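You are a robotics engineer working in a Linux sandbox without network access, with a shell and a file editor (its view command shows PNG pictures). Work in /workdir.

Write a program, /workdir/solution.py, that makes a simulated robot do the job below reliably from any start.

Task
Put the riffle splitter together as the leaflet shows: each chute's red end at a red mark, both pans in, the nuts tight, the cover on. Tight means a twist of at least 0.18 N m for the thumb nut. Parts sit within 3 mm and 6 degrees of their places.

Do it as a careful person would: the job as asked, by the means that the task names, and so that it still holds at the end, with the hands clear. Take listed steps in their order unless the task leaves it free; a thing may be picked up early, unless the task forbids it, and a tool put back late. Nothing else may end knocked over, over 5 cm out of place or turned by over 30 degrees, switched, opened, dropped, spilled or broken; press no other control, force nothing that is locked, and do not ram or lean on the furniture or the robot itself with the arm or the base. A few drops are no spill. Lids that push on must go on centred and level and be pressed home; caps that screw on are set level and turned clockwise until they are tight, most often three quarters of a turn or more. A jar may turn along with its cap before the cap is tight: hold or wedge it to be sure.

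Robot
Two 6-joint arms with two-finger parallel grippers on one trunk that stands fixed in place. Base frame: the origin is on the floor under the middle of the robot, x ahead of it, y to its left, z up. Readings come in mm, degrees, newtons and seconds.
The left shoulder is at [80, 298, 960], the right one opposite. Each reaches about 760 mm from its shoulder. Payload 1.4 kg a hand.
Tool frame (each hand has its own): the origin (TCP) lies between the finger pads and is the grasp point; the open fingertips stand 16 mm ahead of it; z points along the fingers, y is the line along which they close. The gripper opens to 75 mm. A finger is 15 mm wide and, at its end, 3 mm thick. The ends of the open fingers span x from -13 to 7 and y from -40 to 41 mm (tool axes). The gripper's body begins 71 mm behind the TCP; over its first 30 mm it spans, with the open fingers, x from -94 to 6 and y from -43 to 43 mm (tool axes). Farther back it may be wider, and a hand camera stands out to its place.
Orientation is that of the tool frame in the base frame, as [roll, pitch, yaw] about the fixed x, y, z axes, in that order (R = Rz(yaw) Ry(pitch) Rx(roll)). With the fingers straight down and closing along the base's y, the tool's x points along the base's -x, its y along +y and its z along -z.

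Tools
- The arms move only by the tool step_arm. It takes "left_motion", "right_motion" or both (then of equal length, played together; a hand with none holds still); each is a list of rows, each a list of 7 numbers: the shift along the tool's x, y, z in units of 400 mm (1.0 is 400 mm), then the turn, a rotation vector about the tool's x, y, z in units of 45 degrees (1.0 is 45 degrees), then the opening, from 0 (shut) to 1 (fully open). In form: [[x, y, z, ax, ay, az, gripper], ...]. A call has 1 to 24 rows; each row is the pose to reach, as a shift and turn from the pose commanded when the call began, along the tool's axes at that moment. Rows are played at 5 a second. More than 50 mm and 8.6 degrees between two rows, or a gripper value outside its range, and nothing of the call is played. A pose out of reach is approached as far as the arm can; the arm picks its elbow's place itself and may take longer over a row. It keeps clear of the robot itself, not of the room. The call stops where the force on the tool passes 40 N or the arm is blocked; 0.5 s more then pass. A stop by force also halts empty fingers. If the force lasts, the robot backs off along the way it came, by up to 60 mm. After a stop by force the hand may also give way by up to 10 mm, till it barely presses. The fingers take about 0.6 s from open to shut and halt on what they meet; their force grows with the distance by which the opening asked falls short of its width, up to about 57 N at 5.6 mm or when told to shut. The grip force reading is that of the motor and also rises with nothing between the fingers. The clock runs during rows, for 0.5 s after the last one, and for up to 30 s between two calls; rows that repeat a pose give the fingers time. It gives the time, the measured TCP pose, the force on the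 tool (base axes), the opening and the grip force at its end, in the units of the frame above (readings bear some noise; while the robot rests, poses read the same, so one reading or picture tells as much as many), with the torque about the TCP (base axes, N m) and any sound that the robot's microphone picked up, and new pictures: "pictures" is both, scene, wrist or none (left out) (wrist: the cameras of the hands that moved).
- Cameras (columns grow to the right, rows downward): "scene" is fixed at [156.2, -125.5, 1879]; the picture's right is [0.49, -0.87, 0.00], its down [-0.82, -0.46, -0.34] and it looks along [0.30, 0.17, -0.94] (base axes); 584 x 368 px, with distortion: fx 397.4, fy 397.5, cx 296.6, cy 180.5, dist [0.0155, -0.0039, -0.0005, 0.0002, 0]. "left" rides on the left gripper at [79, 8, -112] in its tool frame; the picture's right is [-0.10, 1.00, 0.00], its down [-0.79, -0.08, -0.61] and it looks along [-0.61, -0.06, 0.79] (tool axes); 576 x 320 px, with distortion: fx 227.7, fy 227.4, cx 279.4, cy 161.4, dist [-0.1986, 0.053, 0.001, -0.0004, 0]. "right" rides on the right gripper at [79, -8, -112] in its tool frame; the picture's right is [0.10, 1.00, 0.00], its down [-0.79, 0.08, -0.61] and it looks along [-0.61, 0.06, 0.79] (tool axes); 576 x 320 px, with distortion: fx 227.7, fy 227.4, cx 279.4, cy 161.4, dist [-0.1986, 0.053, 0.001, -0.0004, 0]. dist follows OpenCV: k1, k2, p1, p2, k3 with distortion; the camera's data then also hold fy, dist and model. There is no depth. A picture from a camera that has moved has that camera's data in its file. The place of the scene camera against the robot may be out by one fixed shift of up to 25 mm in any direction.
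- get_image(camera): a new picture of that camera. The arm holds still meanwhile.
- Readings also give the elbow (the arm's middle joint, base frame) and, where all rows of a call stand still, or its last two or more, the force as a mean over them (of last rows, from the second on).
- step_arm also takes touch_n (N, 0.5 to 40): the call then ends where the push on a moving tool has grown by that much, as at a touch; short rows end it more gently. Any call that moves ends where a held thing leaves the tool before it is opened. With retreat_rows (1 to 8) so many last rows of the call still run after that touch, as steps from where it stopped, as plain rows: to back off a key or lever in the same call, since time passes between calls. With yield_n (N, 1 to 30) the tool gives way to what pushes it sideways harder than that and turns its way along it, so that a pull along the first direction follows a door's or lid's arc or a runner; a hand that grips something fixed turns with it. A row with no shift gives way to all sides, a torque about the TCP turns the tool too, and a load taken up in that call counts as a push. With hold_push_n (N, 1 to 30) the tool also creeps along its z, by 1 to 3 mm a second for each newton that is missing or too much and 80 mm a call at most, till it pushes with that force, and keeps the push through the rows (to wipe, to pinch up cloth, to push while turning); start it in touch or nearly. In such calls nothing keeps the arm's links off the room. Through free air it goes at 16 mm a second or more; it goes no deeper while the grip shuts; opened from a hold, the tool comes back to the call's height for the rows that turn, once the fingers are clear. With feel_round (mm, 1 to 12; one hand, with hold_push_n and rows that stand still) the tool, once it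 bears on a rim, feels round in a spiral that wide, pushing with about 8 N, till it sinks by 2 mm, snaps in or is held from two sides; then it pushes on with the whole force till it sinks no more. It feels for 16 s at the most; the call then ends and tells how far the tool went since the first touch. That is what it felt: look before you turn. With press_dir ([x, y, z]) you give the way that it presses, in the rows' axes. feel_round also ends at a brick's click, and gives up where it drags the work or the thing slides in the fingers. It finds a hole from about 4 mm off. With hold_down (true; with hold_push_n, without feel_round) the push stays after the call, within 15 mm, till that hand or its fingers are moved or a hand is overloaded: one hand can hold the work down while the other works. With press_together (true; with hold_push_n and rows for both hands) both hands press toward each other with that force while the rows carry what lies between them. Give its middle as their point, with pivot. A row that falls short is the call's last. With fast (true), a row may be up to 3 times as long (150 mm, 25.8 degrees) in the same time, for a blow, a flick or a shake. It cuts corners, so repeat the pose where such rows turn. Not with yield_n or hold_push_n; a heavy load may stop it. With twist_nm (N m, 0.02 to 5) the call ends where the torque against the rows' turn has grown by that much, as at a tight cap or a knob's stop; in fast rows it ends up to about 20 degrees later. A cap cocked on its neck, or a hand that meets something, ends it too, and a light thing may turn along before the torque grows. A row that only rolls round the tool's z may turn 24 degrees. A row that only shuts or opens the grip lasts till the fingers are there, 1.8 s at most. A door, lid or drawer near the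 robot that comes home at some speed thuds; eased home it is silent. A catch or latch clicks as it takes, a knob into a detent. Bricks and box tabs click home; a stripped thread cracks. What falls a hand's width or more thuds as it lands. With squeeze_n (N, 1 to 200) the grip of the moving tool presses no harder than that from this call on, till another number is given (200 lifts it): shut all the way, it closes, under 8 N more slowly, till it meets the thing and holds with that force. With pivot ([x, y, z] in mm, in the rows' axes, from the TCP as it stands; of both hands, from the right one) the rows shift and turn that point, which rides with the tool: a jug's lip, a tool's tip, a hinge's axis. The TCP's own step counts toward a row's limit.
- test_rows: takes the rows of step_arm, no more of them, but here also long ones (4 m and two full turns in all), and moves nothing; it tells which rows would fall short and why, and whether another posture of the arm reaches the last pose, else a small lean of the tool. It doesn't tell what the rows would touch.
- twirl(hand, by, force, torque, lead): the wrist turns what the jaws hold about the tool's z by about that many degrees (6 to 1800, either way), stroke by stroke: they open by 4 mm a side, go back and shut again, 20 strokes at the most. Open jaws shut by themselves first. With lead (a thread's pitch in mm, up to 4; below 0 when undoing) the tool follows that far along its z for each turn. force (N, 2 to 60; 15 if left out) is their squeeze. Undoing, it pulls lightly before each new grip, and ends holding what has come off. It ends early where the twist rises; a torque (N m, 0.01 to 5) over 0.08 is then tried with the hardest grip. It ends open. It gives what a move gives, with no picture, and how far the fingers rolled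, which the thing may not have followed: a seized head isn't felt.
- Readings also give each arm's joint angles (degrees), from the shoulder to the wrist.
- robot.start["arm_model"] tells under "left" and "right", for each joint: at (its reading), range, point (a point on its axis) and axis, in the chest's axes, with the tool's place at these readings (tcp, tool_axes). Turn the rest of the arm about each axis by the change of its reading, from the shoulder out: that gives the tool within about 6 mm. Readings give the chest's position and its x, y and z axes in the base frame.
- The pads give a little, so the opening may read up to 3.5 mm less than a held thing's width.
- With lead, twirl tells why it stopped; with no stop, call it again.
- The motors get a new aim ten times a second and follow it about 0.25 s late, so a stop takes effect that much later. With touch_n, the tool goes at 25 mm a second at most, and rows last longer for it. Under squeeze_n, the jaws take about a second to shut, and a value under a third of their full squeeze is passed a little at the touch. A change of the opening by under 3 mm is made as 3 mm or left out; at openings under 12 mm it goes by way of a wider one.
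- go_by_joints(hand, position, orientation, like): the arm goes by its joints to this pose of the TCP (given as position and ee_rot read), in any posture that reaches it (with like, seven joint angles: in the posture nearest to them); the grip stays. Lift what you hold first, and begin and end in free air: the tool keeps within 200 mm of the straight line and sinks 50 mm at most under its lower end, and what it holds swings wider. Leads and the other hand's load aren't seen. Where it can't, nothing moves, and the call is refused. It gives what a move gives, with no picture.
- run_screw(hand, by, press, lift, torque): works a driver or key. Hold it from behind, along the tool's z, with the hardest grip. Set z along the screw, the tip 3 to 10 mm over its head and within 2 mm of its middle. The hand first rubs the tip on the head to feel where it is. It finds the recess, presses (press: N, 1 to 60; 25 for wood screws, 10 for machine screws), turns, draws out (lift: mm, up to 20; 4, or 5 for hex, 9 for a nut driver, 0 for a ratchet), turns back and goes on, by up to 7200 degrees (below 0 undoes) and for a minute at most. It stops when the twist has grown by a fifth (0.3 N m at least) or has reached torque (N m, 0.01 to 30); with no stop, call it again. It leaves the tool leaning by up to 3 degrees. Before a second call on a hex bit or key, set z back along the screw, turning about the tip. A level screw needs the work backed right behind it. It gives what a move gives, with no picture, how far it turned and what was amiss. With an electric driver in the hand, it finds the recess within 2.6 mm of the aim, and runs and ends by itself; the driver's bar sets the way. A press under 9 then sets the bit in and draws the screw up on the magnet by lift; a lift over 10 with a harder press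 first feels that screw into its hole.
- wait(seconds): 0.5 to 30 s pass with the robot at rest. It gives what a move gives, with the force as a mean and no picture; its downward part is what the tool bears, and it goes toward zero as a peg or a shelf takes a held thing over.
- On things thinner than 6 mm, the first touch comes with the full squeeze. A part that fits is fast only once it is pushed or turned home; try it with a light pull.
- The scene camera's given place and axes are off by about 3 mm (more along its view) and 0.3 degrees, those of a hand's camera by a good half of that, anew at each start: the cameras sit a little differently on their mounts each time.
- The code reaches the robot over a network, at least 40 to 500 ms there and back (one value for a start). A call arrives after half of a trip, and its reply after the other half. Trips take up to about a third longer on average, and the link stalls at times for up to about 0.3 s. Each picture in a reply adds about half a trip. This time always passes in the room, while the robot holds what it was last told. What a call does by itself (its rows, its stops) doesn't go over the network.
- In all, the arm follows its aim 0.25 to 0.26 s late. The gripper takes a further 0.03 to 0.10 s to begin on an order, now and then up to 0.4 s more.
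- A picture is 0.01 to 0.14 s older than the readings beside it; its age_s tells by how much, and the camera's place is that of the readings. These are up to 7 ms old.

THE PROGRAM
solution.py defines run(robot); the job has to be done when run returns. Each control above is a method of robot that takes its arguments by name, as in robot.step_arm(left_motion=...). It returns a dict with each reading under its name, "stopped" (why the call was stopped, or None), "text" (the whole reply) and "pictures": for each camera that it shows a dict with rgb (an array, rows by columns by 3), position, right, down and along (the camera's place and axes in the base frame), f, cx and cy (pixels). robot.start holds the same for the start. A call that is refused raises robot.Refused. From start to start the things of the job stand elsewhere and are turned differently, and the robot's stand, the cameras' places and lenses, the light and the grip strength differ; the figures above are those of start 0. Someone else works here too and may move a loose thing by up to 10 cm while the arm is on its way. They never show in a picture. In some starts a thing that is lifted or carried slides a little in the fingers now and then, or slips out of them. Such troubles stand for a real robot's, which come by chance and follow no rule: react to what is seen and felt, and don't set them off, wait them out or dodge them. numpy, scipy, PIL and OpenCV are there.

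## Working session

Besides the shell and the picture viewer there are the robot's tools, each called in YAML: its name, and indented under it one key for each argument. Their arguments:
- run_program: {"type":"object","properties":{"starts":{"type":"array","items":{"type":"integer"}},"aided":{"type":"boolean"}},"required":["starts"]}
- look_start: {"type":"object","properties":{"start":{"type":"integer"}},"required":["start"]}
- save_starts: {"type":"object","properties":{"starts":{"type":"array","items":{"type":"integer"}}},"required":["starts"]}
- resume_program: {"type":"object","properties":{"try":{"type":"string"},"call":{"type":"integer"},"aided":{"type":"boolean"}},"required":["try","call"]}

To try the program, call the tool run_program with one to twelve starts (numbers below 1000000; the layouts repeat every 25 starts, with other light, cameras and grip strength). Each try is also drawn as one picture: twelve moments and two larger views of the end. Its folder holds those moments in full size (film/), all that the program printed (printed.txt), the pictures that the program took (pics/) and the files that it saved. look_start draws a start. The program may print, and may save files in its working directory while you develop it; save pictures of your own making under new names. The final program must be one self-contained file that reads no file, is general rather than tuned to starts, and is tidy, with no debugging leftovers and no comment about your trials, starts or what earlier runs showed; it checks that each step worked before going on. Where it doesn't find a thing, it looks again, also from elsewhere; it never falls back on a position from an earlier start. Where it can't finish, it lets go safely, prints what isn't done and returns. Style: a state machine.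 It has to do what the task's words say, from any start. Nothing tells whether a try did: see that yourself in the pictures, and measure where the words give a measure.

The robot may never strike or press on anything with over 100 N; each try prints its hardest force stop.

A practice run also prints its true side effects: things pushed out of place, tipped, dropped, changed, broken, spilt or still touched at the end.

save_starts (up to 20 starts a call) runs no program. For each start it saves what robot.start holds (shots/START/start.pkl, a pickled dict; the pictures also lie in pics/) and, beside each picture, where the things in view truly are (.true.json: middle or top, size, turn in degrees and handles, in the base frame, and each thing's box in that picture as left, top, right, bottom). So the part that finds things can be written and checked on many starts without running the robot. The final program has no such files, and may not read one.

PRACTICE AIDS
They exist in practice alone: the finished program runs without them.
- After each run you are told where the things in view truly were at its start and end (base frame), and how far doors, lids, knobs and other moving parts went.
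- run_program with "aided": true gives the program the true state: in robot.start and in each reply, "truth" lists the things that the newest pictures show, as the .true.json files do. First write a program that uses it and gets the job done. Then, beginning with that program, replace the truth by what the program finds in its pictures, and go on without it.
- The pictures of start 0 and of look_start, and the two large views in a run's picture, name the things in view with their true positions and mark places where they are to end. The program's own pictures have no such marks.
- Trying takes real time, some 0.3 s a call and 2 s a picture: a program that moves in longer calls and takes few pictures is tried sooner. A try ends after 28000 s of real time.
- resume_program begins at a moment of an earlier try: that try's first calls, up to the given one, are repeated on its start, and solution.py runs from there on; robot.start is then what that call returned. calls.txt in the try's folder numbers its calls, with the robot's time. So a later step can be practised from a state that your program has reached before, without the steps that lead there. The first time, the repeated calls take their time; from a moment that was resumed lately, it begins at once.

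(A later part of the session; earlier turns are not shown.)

```bash
cd /workdir; cat dev.py devlog.py devinit.py solution.py lg.sh obs.py
```

```text
import os; os.environ["OPENBLAS_NUM_THREADS"]="1"
import glob, pickle, sys, time, json, os
for _f in sorted(glob.glob('/workdir/src/*.py')): exec(compile(open(_f).read(), _f, 'exec'))
np.set_printoptions(precision=2, suppress=True, linewidth=200)
def cam_of(pic):
    T=np.eye(4); T[:3,:3]=Rotation.from_matrix(np.array([pic['right'],pic['down'],pic['along']]).T).as_matrix(); T[:3,3]=pic['position']; return T
def tool_of(rep,side):
    T=np.eye(4); T[:3,:3]=Rotation.from_euler('xyz',rep[side+'_ee_rot'],degrees=True).as_matrix(); T[:3,3]=rep[side+'_position']; return T
SIGN=dict(left=1,right=-1)
def qof(r,side): return joints_for(SIGN[side],tool_of(r,side))
def new_belief(r0):
    B=Belief(740.)
    for side in SIGN:
        Limb(B,SIGN[side],inv(tool_of(r0,side))@cam_of(r0['pictures'][side]))
    return B
def draw(B,view,limb,found=None,sc=2,parts=None):
    im=cv2.resize((255*(view.rgb/255)**.75).clip(0,255).astype(np.uint8),None,fx=sc,fy=sc,interpolation=cv2.INTER_CUBIC)
    cam=limb.camera()[0]
    def dot(p,c,r=1.0): cv2.circle(im,tuple(np.round(((p+.5)*sc-.5)*16).astype(int)),int(16*r),c,-1,cv2.LINE_AA,4)
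    if found is None:
        for part in parts or B.parts:
            pts,n,k=part.edges(view,cam)
            for p in view.project(apply(inv(cam)@part.where(),pts)): dot(p,(0,255,0))
    for part,pts,n,goals,w,sig in found or []:
        px=view.project(apply(inv(cam)@part.where(),pts)); m=np.sum((goals-px)*n,1)
        for p,g,ww,mm in zip(px,goals,w,m):
            dot(p,(0,255,0) if ww>0 and abs(mm)<1 else (255,255,0) if ww>0 else (255,0,255))
    return im
KIND={'splitter frame':'frame','chute':'chute','catch pan':'pan','hopper':'hopper','dust cover':'cover','thumb nut':'nut'}
def truth_parts(start):
    out={}
    for f in glob.glob(f'/workdir/shots/{start%25}/pics/*.true.json'):
        for t in json.load(open(f))['things']:
            if t['name'] in KIND: out[(KIND[t['name']],*t['centre'][:2])]=t['yaw']
    return [(k,flat(x,y,0,(yaw+90 if k=='chute' else wrap(yaw+90,180)))) for (k,x,y),yaw in out.items()]
def ortho(v,T,pose,xs,ys,z,res):
    X,Y=np.meshgrid(np.arange(xs[1],xs[0],-res),np.arange(ys[1],ys[0],-res),indexing='ij')
    P=apply(inv(T)@pose,np.c_[X.ravel(),Y.ravel(),np.full(X.size,z)]); px=v.project(P).reshape(*X.shape,2)
    im=cv2.remap(v.rgb.astype(np.float32),px.astype(np.float32),None,cv2.INTER_CUBIC)
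    return (255*(im.clip(0,255)/255)**.75).astype(np.uint8)
def grid(im,xs,ys,res,step=10):
    im=im.copy()
    for x in range(int(np.ceil(xs[0]/step))*step,int(xs[1])+1,step):
        r=int(round((xs[1]-x)/res)); cv2.line(im,(0,r),(12,r),(0,255,0),1); cv2.putText(im,str(x),(14,r+4),0,.4,(0,255,0),1)
        for y in range(int(np.ceil(ys[0]/step))*step,int(ys[1])+1,step): cv2.circle(im,(int(round((ys[1]-y)/res)),r),1,(0,255,0),-1)
    for y in range(int(np.ceil(ys[0]/step))*step,int(ys[1])+1,step):
        c=int(round((ys[1]-y)/res)); cv2.putText(im,str(y),(c-12,im.shape[0]-4),0,.4,(0,255,0),1)
    return im
ROOM=pickle.load(open('/workdir/tmp/room.pkl','rb'))
def room_of(st):
    r=ROOM[st%25]; F=[T for k,T in truth_parts(st) if k=='frame'][0]
    w=Shape(2000); w.box((r['back'],r['back']+100),(-900,900),(0,900),NOTHING,False); w.box((0,900),(r['right']-100,r['right']),(0,900),NOTHING,False)
    return w, flat(r['leaf'] or r['back']-140,F[1,3],0,0)
# dev-only: a robot wrapper that logs, and overlays of every observation
class Logged:
    def __init__(self, robot):
        self.r=robot; self.start=robot.start; self.Refused=robot.Refused; self.n=0; self.t=0; self.clock=robot.start['clock']; self.last=robot.start
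    def __getattr__(self, name):
        f=getattr(self.r,name)
        def call(**k):
            t=time.time(); rep=f(**k); self.t+=time.time()-t; self.n+=1; self.clock=rep.get('clock',self.clock); self.last=rep
            if rep.get('stopped'): note('STOPPED',rep['stopped'])
            for key in rep:
                if 'out of reach' in key or 'sound' in key or 'heard' in key or 'microphone' in key: note('KEY',key,rep[key])
            return rep
        return call
LOG=open('log.txt','w'); ROB=[None]; SHOT=[0]; T0=time.time()
def note(*a):
    print(f'[{ROB[0].n} {ROB[0].clock:.0f}s {time.time()-T0:.0f}r]' if ROB[0] else '',*[np.round(x,2) if isinstance(x,(np.ndarray,float)) else x for x in a],file=LOG,flush=True)
def snap(B,view,limb,found,tag=''):
    os.makedirs('obs',exist_ok=True); SHOT[0]+=1
    im=draw(B,view,limb,found)[::-1,::-1,::-1].copy(); cv2.putText(im,f'{SHOT[0]} {tag}',(5,25),0,.8,(0,255,255),2)
    cv2.imwrite(f'obs/{SHOT[0]:03d}.jpg',im,[1,88])
    note('pic',SHOT[0],tag,' '.join(f'{p.kind}:{p.shown}/{p.match:.2f}' for p,*_ in found))
def truth_now(kind):
    return [(t['centre'],t['yaw'],t['tilt']) for t in ROB[0].last.get('truth',[]) if KIND.get(t['name'])==kind]
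def begin(robot, st, sides=('left',)):
    robot=ROB[0]=Logged(robot); H=Hands(robot); B=H.belief
    w,L=room_of(st); B.walls=[(w,np.eye(4)),(SHAPES['leaflet'],L)]
    P=truth_parts(st); F=[T for k,T in P if k=='frame'][0]
    H.frame=B.add('frame',F,spread(3,3,.05,.05,.05,1))
    for arm in H.arms:
        v=View(robot.start['pictures'][arm.side],arm.mount(),arm.width); f=Fingers(arm,arm.width); snap(B,v,arm,B.observe(v,arm,[f]),'fingers')
    for arm in H.arms: arm.follow(arm.leg(arm.q,arm.joints(hold((250,420*arm.sign,250),0,0)),27),openings=0)
    for arm in H.arms:
        if arm.side not in sides: continue
        for d,yaw,lean in (((-130,90,215),-10,4),((-90,120,190),-40,14),((-130,-10,170),0,16)):
            arm.travel(hold(F[:3,3]+np.array(d)*[1,arm.sign,1],yaw*arm.sign,lean),look=True)
            v=arm.view(); snap(B,v,arm,B.observe(v,arm,[H.frame],8),'cal')
        if arm is not H.arms[-1] and len(sides)>1: arm.travel(hold((250,420*arm.sign,250),0,0))
    for k,T in P:
        if k!='frame': B.add(k,T,spread(4,4,.05,.05,.05,2))
    return H
def which_start():
    return int(os.getcwd().split('start')[-1].split('_')[0])
exec(open('/workdir/dev.py').read()); exec(open('/workdir/devlog.py').read()); exec(open('/workdir/devinit.py').read())
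def choose(H,arm,parts,G,test):
    for g in sorted(G,key=lambda g:g.cost):
        for p in parts:
            U=p.where()@g.pose
            if arm.reaches(U,5) and arm.reaches(shift(z=36)@U,3):
                t=test(g)
                if t is not None and clearance(hand_pieces(arm.sign,U,g.opening),arm.obstacles(p),8)>5:
                    H.grip=g; note('===',p.kind,p.where()[:2,3],'lean',tilt_of(g.pose@DOWN),'tip',g.pose[:3,3]); return p,g,t
    raise Trouble('no option')
def fits(H,arm,p,g,seats,ups,w=12,need=5):
    for S in seats:
        T=H.frame.where()@S@g.pose
        if all(arm.reaches(shift(z=h)@T,5) for h in ups) and (need is None or clearance(hand_pieces(arm.sign,T,w),arm.obstacles(p),8)>need): return S
def chutes(H):
    arm=H.left; B=H.belief
    for seat in [flat(0,18.03*(4.5-i),62,180*(i%2)) for i in (0,2,4,1,3,6,5)]:
        p,g,_=choose(H,arm,[p for p in B.parts if p.kind=='chute' and p.holder is None],[g for g in GRIPS['chute'] if g.width<20],lambda g:fits(H,arm,None,g,[seat],(14,50),need=None))
        H.pick(arm,p,g); H.insert(arm,p,seat)
def pans(H):
    arm=H.left; B=H.belief; near,far=sorted([p for p in B.parts if p.kind=='pan'],key=lambda p:p.pose[0,3])
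    G=[g for g in GRIPS['pan'] if abs(g.pose[1,3])>80]
    p,g,S=choose(H,arm,[near],G,lambda g:fits(H,arm,near,g,[flat(62,68,15,y) for y in (0,180)],(0,30)))
    S=flat(62,0,7.4,yaw_of(S)); H.pick(arm,p,g); H.pan_in(arm,p,S,68); H.pan_home(arm,p,S)
    p,g,S=choose(H,arm,[far],G,lambda g:fits(H,arm,far,g,[flat(-62,0,7.4,y) for y in (0,180)],(0,38)))
    H.pick(arm,p,g); H.pan_in(arm,p,S,0)
def top(H,options):
    arm=H.right; B=H.belief; get=lambda k:[p for p in B.parts if p.kind==k]
    h=get('hopper')[0]
    p,g,S=choose(H,arm,[h],[g for g in GRIPS['hopper'] if g.pose[1,3]<0 and g.pose[0,0]<0],lambda g:fits(H,arm,h,g,[flat(0,0,113.3,0)],(0,45)))
    H.pick(arm,p,g); H.hopper_on(arm,H.left,p,S); H.left.travel(hold((250,420,250),0,0))
    n=get('nut')[0]
    p,g,S=choose(H,arm,[n],[g for g in GRIPS['nut'] if tilt_of(g.pose@DOWN)>19],lambda g:1)
    ok=''.join('x' if fits(H,arm,n,g,[flat(0,-128.3,116.8,y-yaw_of(g.pose@DOWN))],(0,20,45),38,2) is not None else '.' for y in range(-90,121,10))
    run=max(ok.split('.'),key=len); a=ok.index(run); yaws=(-90+10*(a+len(run)-1),-90+10*a); note(ok,yaws)
    H.pick(arm,p,g); H.nut_on(arm,p,yaws,options)
    c=get('cover')[0]
    p,g,S=choose(H,arm,[c],GRIPS['cover'],lambda g:fits(H,arm,c,g,[flat(0,0,151.3,y) for y in (0,180)],(0,35),40))
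    H.pick(arm,p,g); H.cover_on(arm,p,S)
def run(robot):
    st=which_start(); T={1:{},3:dict(twist_nm=.3),12:dict(twist_nm=.3)}
    H=begin(robot,st,('left','right') if st in T else ('left',))
    try: top(H,T[st]) if st in T else pans(H) if st in (2,13) else chutes(H)
    except Trouble as e: note('TROUBLE',e)
    note('robot real',ROB[0].t)
#!/bin/bash
# lg.sh RUN [grep pattern]
for d in /workdir/runs/$1*; do echo "## $(basename $d)"; grep -v " pic " $d/log.txt | grep -E "${2:-.}" | sed -E 's/^\[([0-9]+) [0-9]+s [0-9]+r\]/\1/; s/ +/ /g; s/\[ /[/g' | cut -c1-${3:-150}; done
import sys,cv2,glob,numpy as np
d=glob.glob(f'/workdir/runs/{sys.argv[1]}*')[0]; idx=list(eval(sys.argv[2])); cols=int(sys.argv[3]) if len(sys.argv)>3 else 2; sc=float(sys.argv[4]) if len(sys.argv)>4 else .65
o=[cv2.imread(f'{d}/obs/{i:03d}.jpg') for i in idx]; o=[i for i in o if i is not None]
if len(sys.argv)>5: x0,x1,y0,y1=eval(sys.argv[5]); o=[i[y0:y1,x0:x1] for i in o]
o=[cv2.resize(i,None,fx=sc,fy=sc,interpolation=cv2.INTER_AREA if sc<1 else cv2.INTER_CUBIC) for i in o]
while len(o)%cols: o.append(np.zeros_like(o[0]))
cv2.imwrite('/workdir/tmp/a.png',np.vstack([np.hstack(o[i:i+cols]) for i in range(0,len(o),cols)]))
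```

```bash
cd /workdir; ./lg.sh 012_start12 . 170; for s in 3 2 13; do ./lg.sh 012_start$s'$' . 10 2>/dev/null; done; ls runs | tail -12
```

```text
## 012_start12
9 === hopper [401. -436.] lean 18.0 tip [-4.94 -93.1 39.22]
11 pick hover miss [-1.07 -9.71 0.95 -0.98 -0.57 -0.48]
13 pick miss [0.3 0.81 -1.73 -0.03 -0.25 0.03]
14 width 1.7 58.1
15 held [-0.33 -0.03 -2.1 -0.08 -0.26 0.16] 0.79
17 held [-0.25 -0.05 -2.17 -0.11 -0.31 0.12] 0.63
18 held [-0.29 -0.1 -2.22 -0.21 -0.29 0.07] 0.52
24 P1 [-0.5 -0.36 -1.95 0.21 -0.05 -0.58]
25 P2 [0.09 1.02 -0.55 0.47 -0.05 -0.22]
27 Q1 [1.97 1.26 2.53 0.06 -0.09 -0.09] held [-0.3 -0.11 -2.16 -0.25 -0.35 0.06]
29 Q1 [-0.36 0.69 -2.24 -0.03 0.7 0.04] held [-0.31 -0.13 -2.15 -0.28 -0.36 0.04]
31 Q2 [-1.51 -0.49 -9.87 -1.67 1.08 0.33]
33 Q1 [1.69 -1.04 5.36 0.54 0.17 -0.11] held [-0.32 -0.14 -2.14 -0.31 -0.38 0.02]
35 Q1 [2.09 -1.27 1.77 0.33 0.51 -0.34] held [-0.33 -0.15 -2.14 -0.32 -0.38 0.02]
37 Q1 [1.41 -0.98 0.21 0.05 0.53 -0.24] held [-0.32 -0.15 -2.14 -0.33 -0.39 0.01]
39 Q1 [1.28 -1.05 -0.5 -0.04 0.55 -0.2 ] held [-0.31 -0.15 -2.14 -0.33 -0.39 0.01]
42 Q2 [0.89 -0.33 -4.44 -0.38 1.23 -0.13]
43 Q3 [0.74 -2.07 0.83 0.02 0.21 -0.11]
45 PLACED [0.31 0.27 0.69 -0.11 -0.03 0.06] 0.69
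46 PLACED [0.29 0.78 0.15 -0.15 -0. 0.04] 0.69
47 === nut [552.4 -236.49] lean 46.0 tip [-6.67 -1.79 20.86]
47 ..........xxxxxxxx.... (80, 10)
48 pick hover miss [-1.96 -0.13 0.5 -0.23 0.38 -0.18]
49 pick miss [2.02 0.23 0.65 -0.06 -0.99 -0.15]
50 width 24.1 58.1
51 held [1.32 0.35 0.49 -0.33 1.23 0. ] 0.69
53 held [1.3 0.34 0.5 -0.35 1.26 -0. ] 1.0
59 P1 [0.53 -0.63 1.61 0.11 0.57 -4.37]
60 P2 [-0.96 -0.57 -6.37 -0.74 0.87 -4.44]
61 stroke 0 z 128.37 [-0.72 -0.32 -0.55 -0.68 0.51 -0.26] M [-0.03, 0.07, 0.05] F [7.4, 0.8, -0.2] 24.1
63 nut z 122.91 0.55
67 STOPPED stopped in row 4 (right hand): the torque grew by the amount asked; the commanded pose is now the measured one
67 stroke 1 z 121.81 [1.25 1.77 -0.59 0. -0.03 -66.52] M [0.22, 0.03, -0.09] F [-7.7, 1.2, -2.6] 24.6
69 PLACED [-0.48 0.37 0.55 -0.29 0.01 -0. ] 0.97
69 === cover [542.23 -502.82] lean 28.0 tip [-4.71 0. 35.63]
71 pick hover miss [-2.83 -6.95 -1.03 -1.3 0.06 -0.55]
74 pick miss [-0.42 1.11 0.14 -0.26 -0.2 -0.17]
75 width 24.7 58.1
76 held [-2.18 -0.35 0.01 -0.49 -0.81 -0.86] 0.89
78 held [-2.12 -0.36 0.05 -0.5 -0.83 -0.86] 0.66
82 P1 [0.78 0.17 1.22 -0.68 -0.73 -0.22]
83 P2 [-0.18 0.18 -1.51 -0.08 0.03 -0.07]
85 PLACED [0.37 -0.39 0.78 -0.03 -0.52 0.01] 0.96
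85 robot real 317.28
## 012_start3$*
## 012_start2$*
## 012_start13$*
010_start0
011_start0
011_start16
011_start22
011_start5
012_start0
012_start1
012_start12
012_start13
012_start16
012_start2
012_start3
```

```bash
cd /workdir; for s in 3 2 13; do echo "## $s"; grep -v " pic " runs/012_start$s/log.txt | sed -E 's/^\[([0-9]+) [0-9]+s [0-9]+r\]/\1/; s/ +/ /g; s/\[ /[/g' | cut -c1-150; done; tail -8 runs/012_start16/log.txt | cut -c1-250
```

```text
## 3
10 === hopper [428. -439.] lean 10.0 tip [-2.78 -93.1 39.76]
11 pick hover miss [13.11 0.67 3.44 -0.56 0.15 0.01]
13 pick miss [-0.31 0.01 -0.55 -0.49 -0.8 0.02]
14 width 1.6 56.1
15 held [-0.18 -0.2 0.74 -0.31 -0.49 -0.01] 0.93
16 held [-0.19 -0.18 0.85 -0.29 -0.52 -0. ] 0.74
16 TROUBLE out of the left arm's reach
16 robot real 58.98
## 2
5 === pan [559. 249.] lean 15.0 tip [-4.14 86.2 39.45]
7 pick hover miss [-3.68 12.8 0.46 1.26 -0.34 0.29]
9 pick miss [1.33 -2.97 -0.91 -0.77 0.16 -0.27]
10 width 2.7 50.7
11 held [0.62 -0.45 -1.16 -0.55 0.3 -0.49] 0.64
12 STOPPED stopped in row 5 (left hand): the held thing left the tool; the commanded pose is now the measured one
12 TROUBLE the left arm was stopped
12 robot real 38.32
## 13
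5 === pan [568. 290.] lean 22.0 tip [-5.99 86.2 38.83]
6 pick hover miss [-3.03 7.18 -1.13 0.57 -0.2 -0.06]
9 pick miss [0.57 -0.1 -0.83 0.44 -0.83 0.17]
10 width 2.7 53.8
11 held [-1.04 -0.04 -0.8 0.03 -0.89 -0.5 ] 0.57
11 TROUBLE no free way for the left arm
11 robot real 37.24
[89 221s 326r]   P3 [-5.2  -0.31 -2.49  0.31  1.67  0.36]
[90 226s 334r]   P4 [-3.8  -0.1  -4.76  0.29  5.12 -0.15]
[92 229s 339r] pic 28 placed frame:195/0.79 chute:25/0.32 chute:30/0.50 chute:25/0.88 chute:25/0.40 chute:22/1.00 pan:76/0.51 pan:88/0.45 hopper:9/0.11 cover:48/1.00 nut:12/0.83
[92 229s 339r] PLACED [ 0.12  0.13  1.06 -0.4   0.13 -0.12] 1.0
[92 229s 339r] === chute [460.41 243.72] lean 30.0 tip [-8.    0.   53.61]
[93 232s 343r] pic 29 pick frame:108/0.86 chute:15/0.53 chute:10/0.40 chute:20/0.55 chute:12/0.50 chute:4/1.00 chute:47/0.38 chute:47/0.55 chute:42/0.83 chute:34/0.85 chute:24/0.54 pan:80/0.72 pan:37/0.68
[93 232s 343r] TROUBLE the chute is not where it was
[93 232s 343r] robot real 331.48
```

```bash
cd /workdir; ls runs/012_start2/obs runs/012_start13/obs runs/012_start2 runs/012_start2/film; cat runs/012_start2/calls.txt | cut -c1-220; python3 obs.py 012_start2 "[6,7]" 2 .7; cp tmp/a.png tmp/b.png; python3 obs.py 012_start16 "[28,29]" 2 .7
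```

```text
runs/012_start13/obs:
001.jpg
002.jpg
003.jpg
004.jpg
005.jpg
006.jpg
007.jpg

runs/012_start2:
calls.txt
film
film.png
log.txt
obs
pics
printed.txt
solution.py

runs/012_start2/film:
00_0s.png
01_8s.png
02_8s.png
03_14s.png
04_14s.png
05_20s.png
06_20s.png
07_27s.png
08_27s.png
09_34s.png
10_34s.png
11_34s.png

runs/012_start2/obs:
001.jpg
002.jpg
003.jpg
004.jpg
005.jpg
006.jpg
007.jpg
1 1.7 s step_arm
2 3.2 s step_arm
3 8.0 s step_arm
4 10.7 s step_arm
5 13.7 s step_arm
6 19.6 s step_arm
7 20.8 s step_arm
8 23.5 s step_arm
9 27.4 s step_arm
10 28.5 s step_arm
11 30.6 s step_arm
12 33.9 s step_arm
```

View /workdir/tmp/b.png

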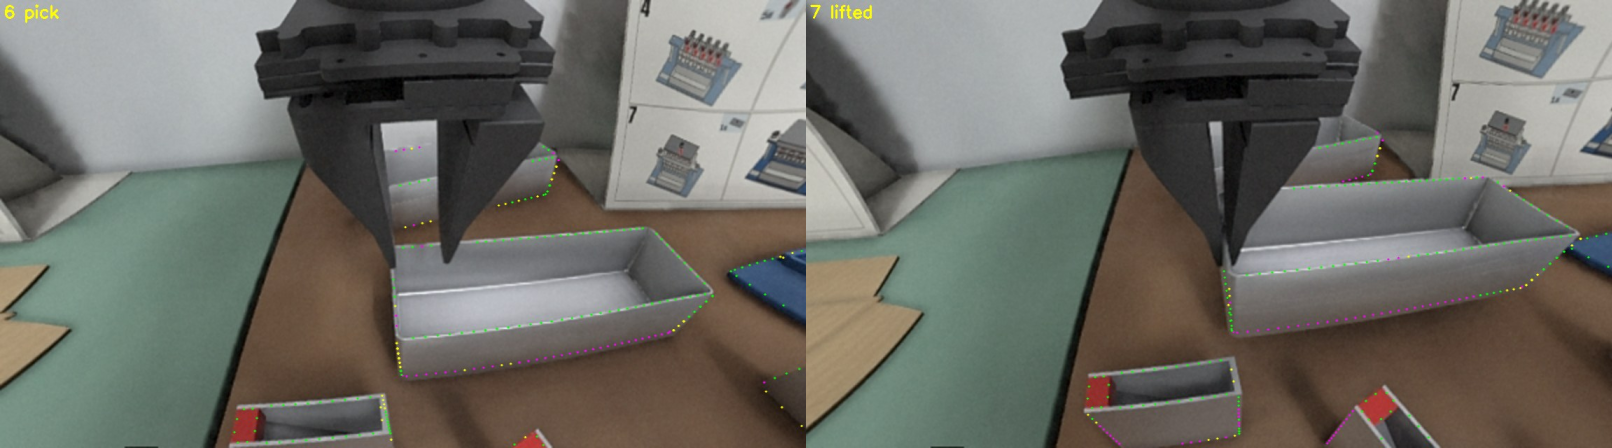

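View /workdir/runs/012_start2/film.png

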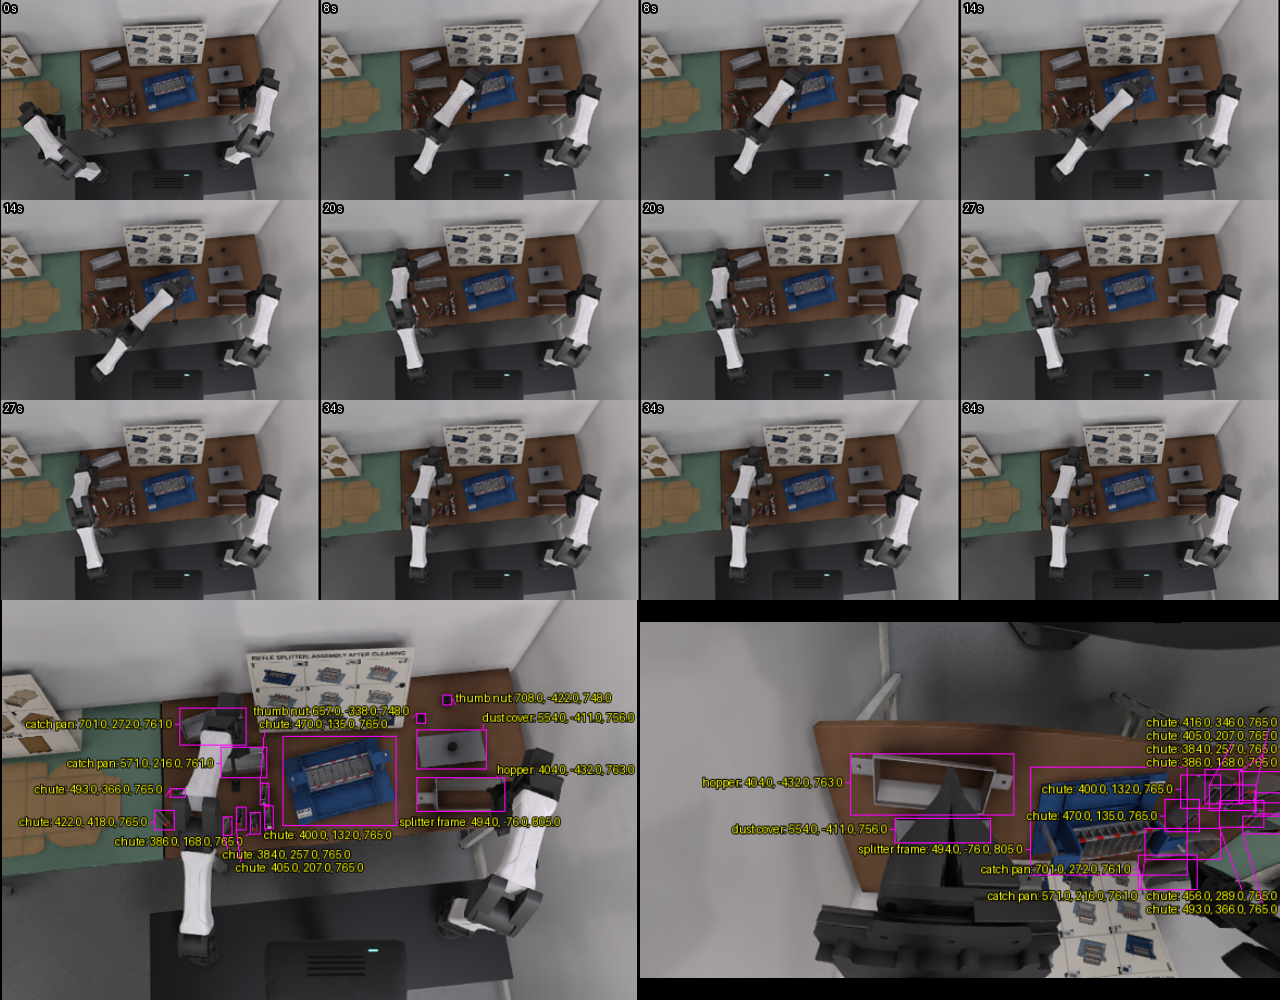

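View /workdir/tmp/a.png

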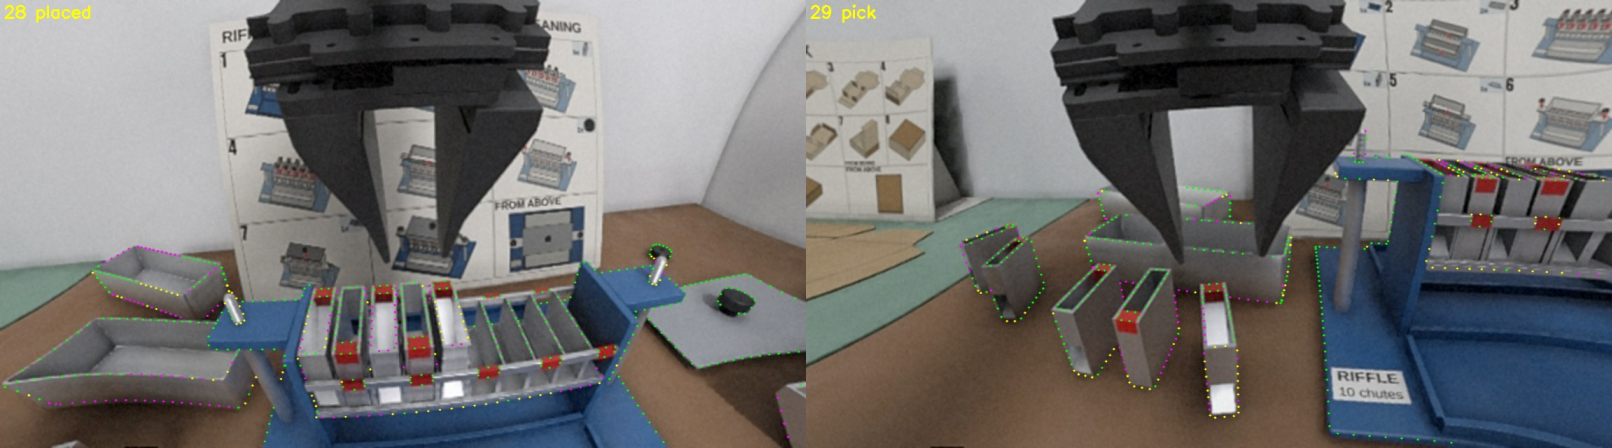

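```bash
cd /workdir; grep " pic " runs/012_start12/log.txt | cut -c1-60 | tail -14; cat runs/012_start12/printed.txt | head -20; python3 obs.py 012_start12 "range(28,34)" 3 1.6 "(420,740,260,520)"
```

```text
[48 119s 187r] pic 25 pick frame:93/0.74 pan:4/0.00 cover:8/
[51 128s 198r] pic 26 lifted frame:93/0.76 pan:4/0.00 hopper
[53 135s 213r] pic 27 hover frame:67/0.99 chute:12/0.83 chut
[54 138s 220r] pic 28 near frame:75/0.99 chute:12/0.75 chute
[60 152s 242r] pic 29 in frame:80/0.95 chute:12/0.75 chute:2
[61 156s 250r] pic 30 stroke frame:185/0.81 chute:14/0.79 ch
[63 161s 258r] pic 31 open frame:79/0.96 chute:16/0.88 chute
[69 173s 273r] pic 32 placed frame:83/0.94 chute:24/0.75 chu
[71 181s 281r] pic 33 pick frame:11/1.00 cover:150/0.99
[76 192s 293r] pic 34 lifted frame:9/1.00 cover:139/0.89
[78 200s 305r] pic 35 hover frame:109/0.80 chute:8/0.88 chut
[79 204s 310r] pic 36 near frame:132/0.67 chute:10/1.00 chut
[83 214s 326r] pic 37 in frame:98/0.71 chute:7/1.00 chute:9/
[85 218s 333r] pic 38 placed frame:11/0.82 chute:15/0.60 chu
```

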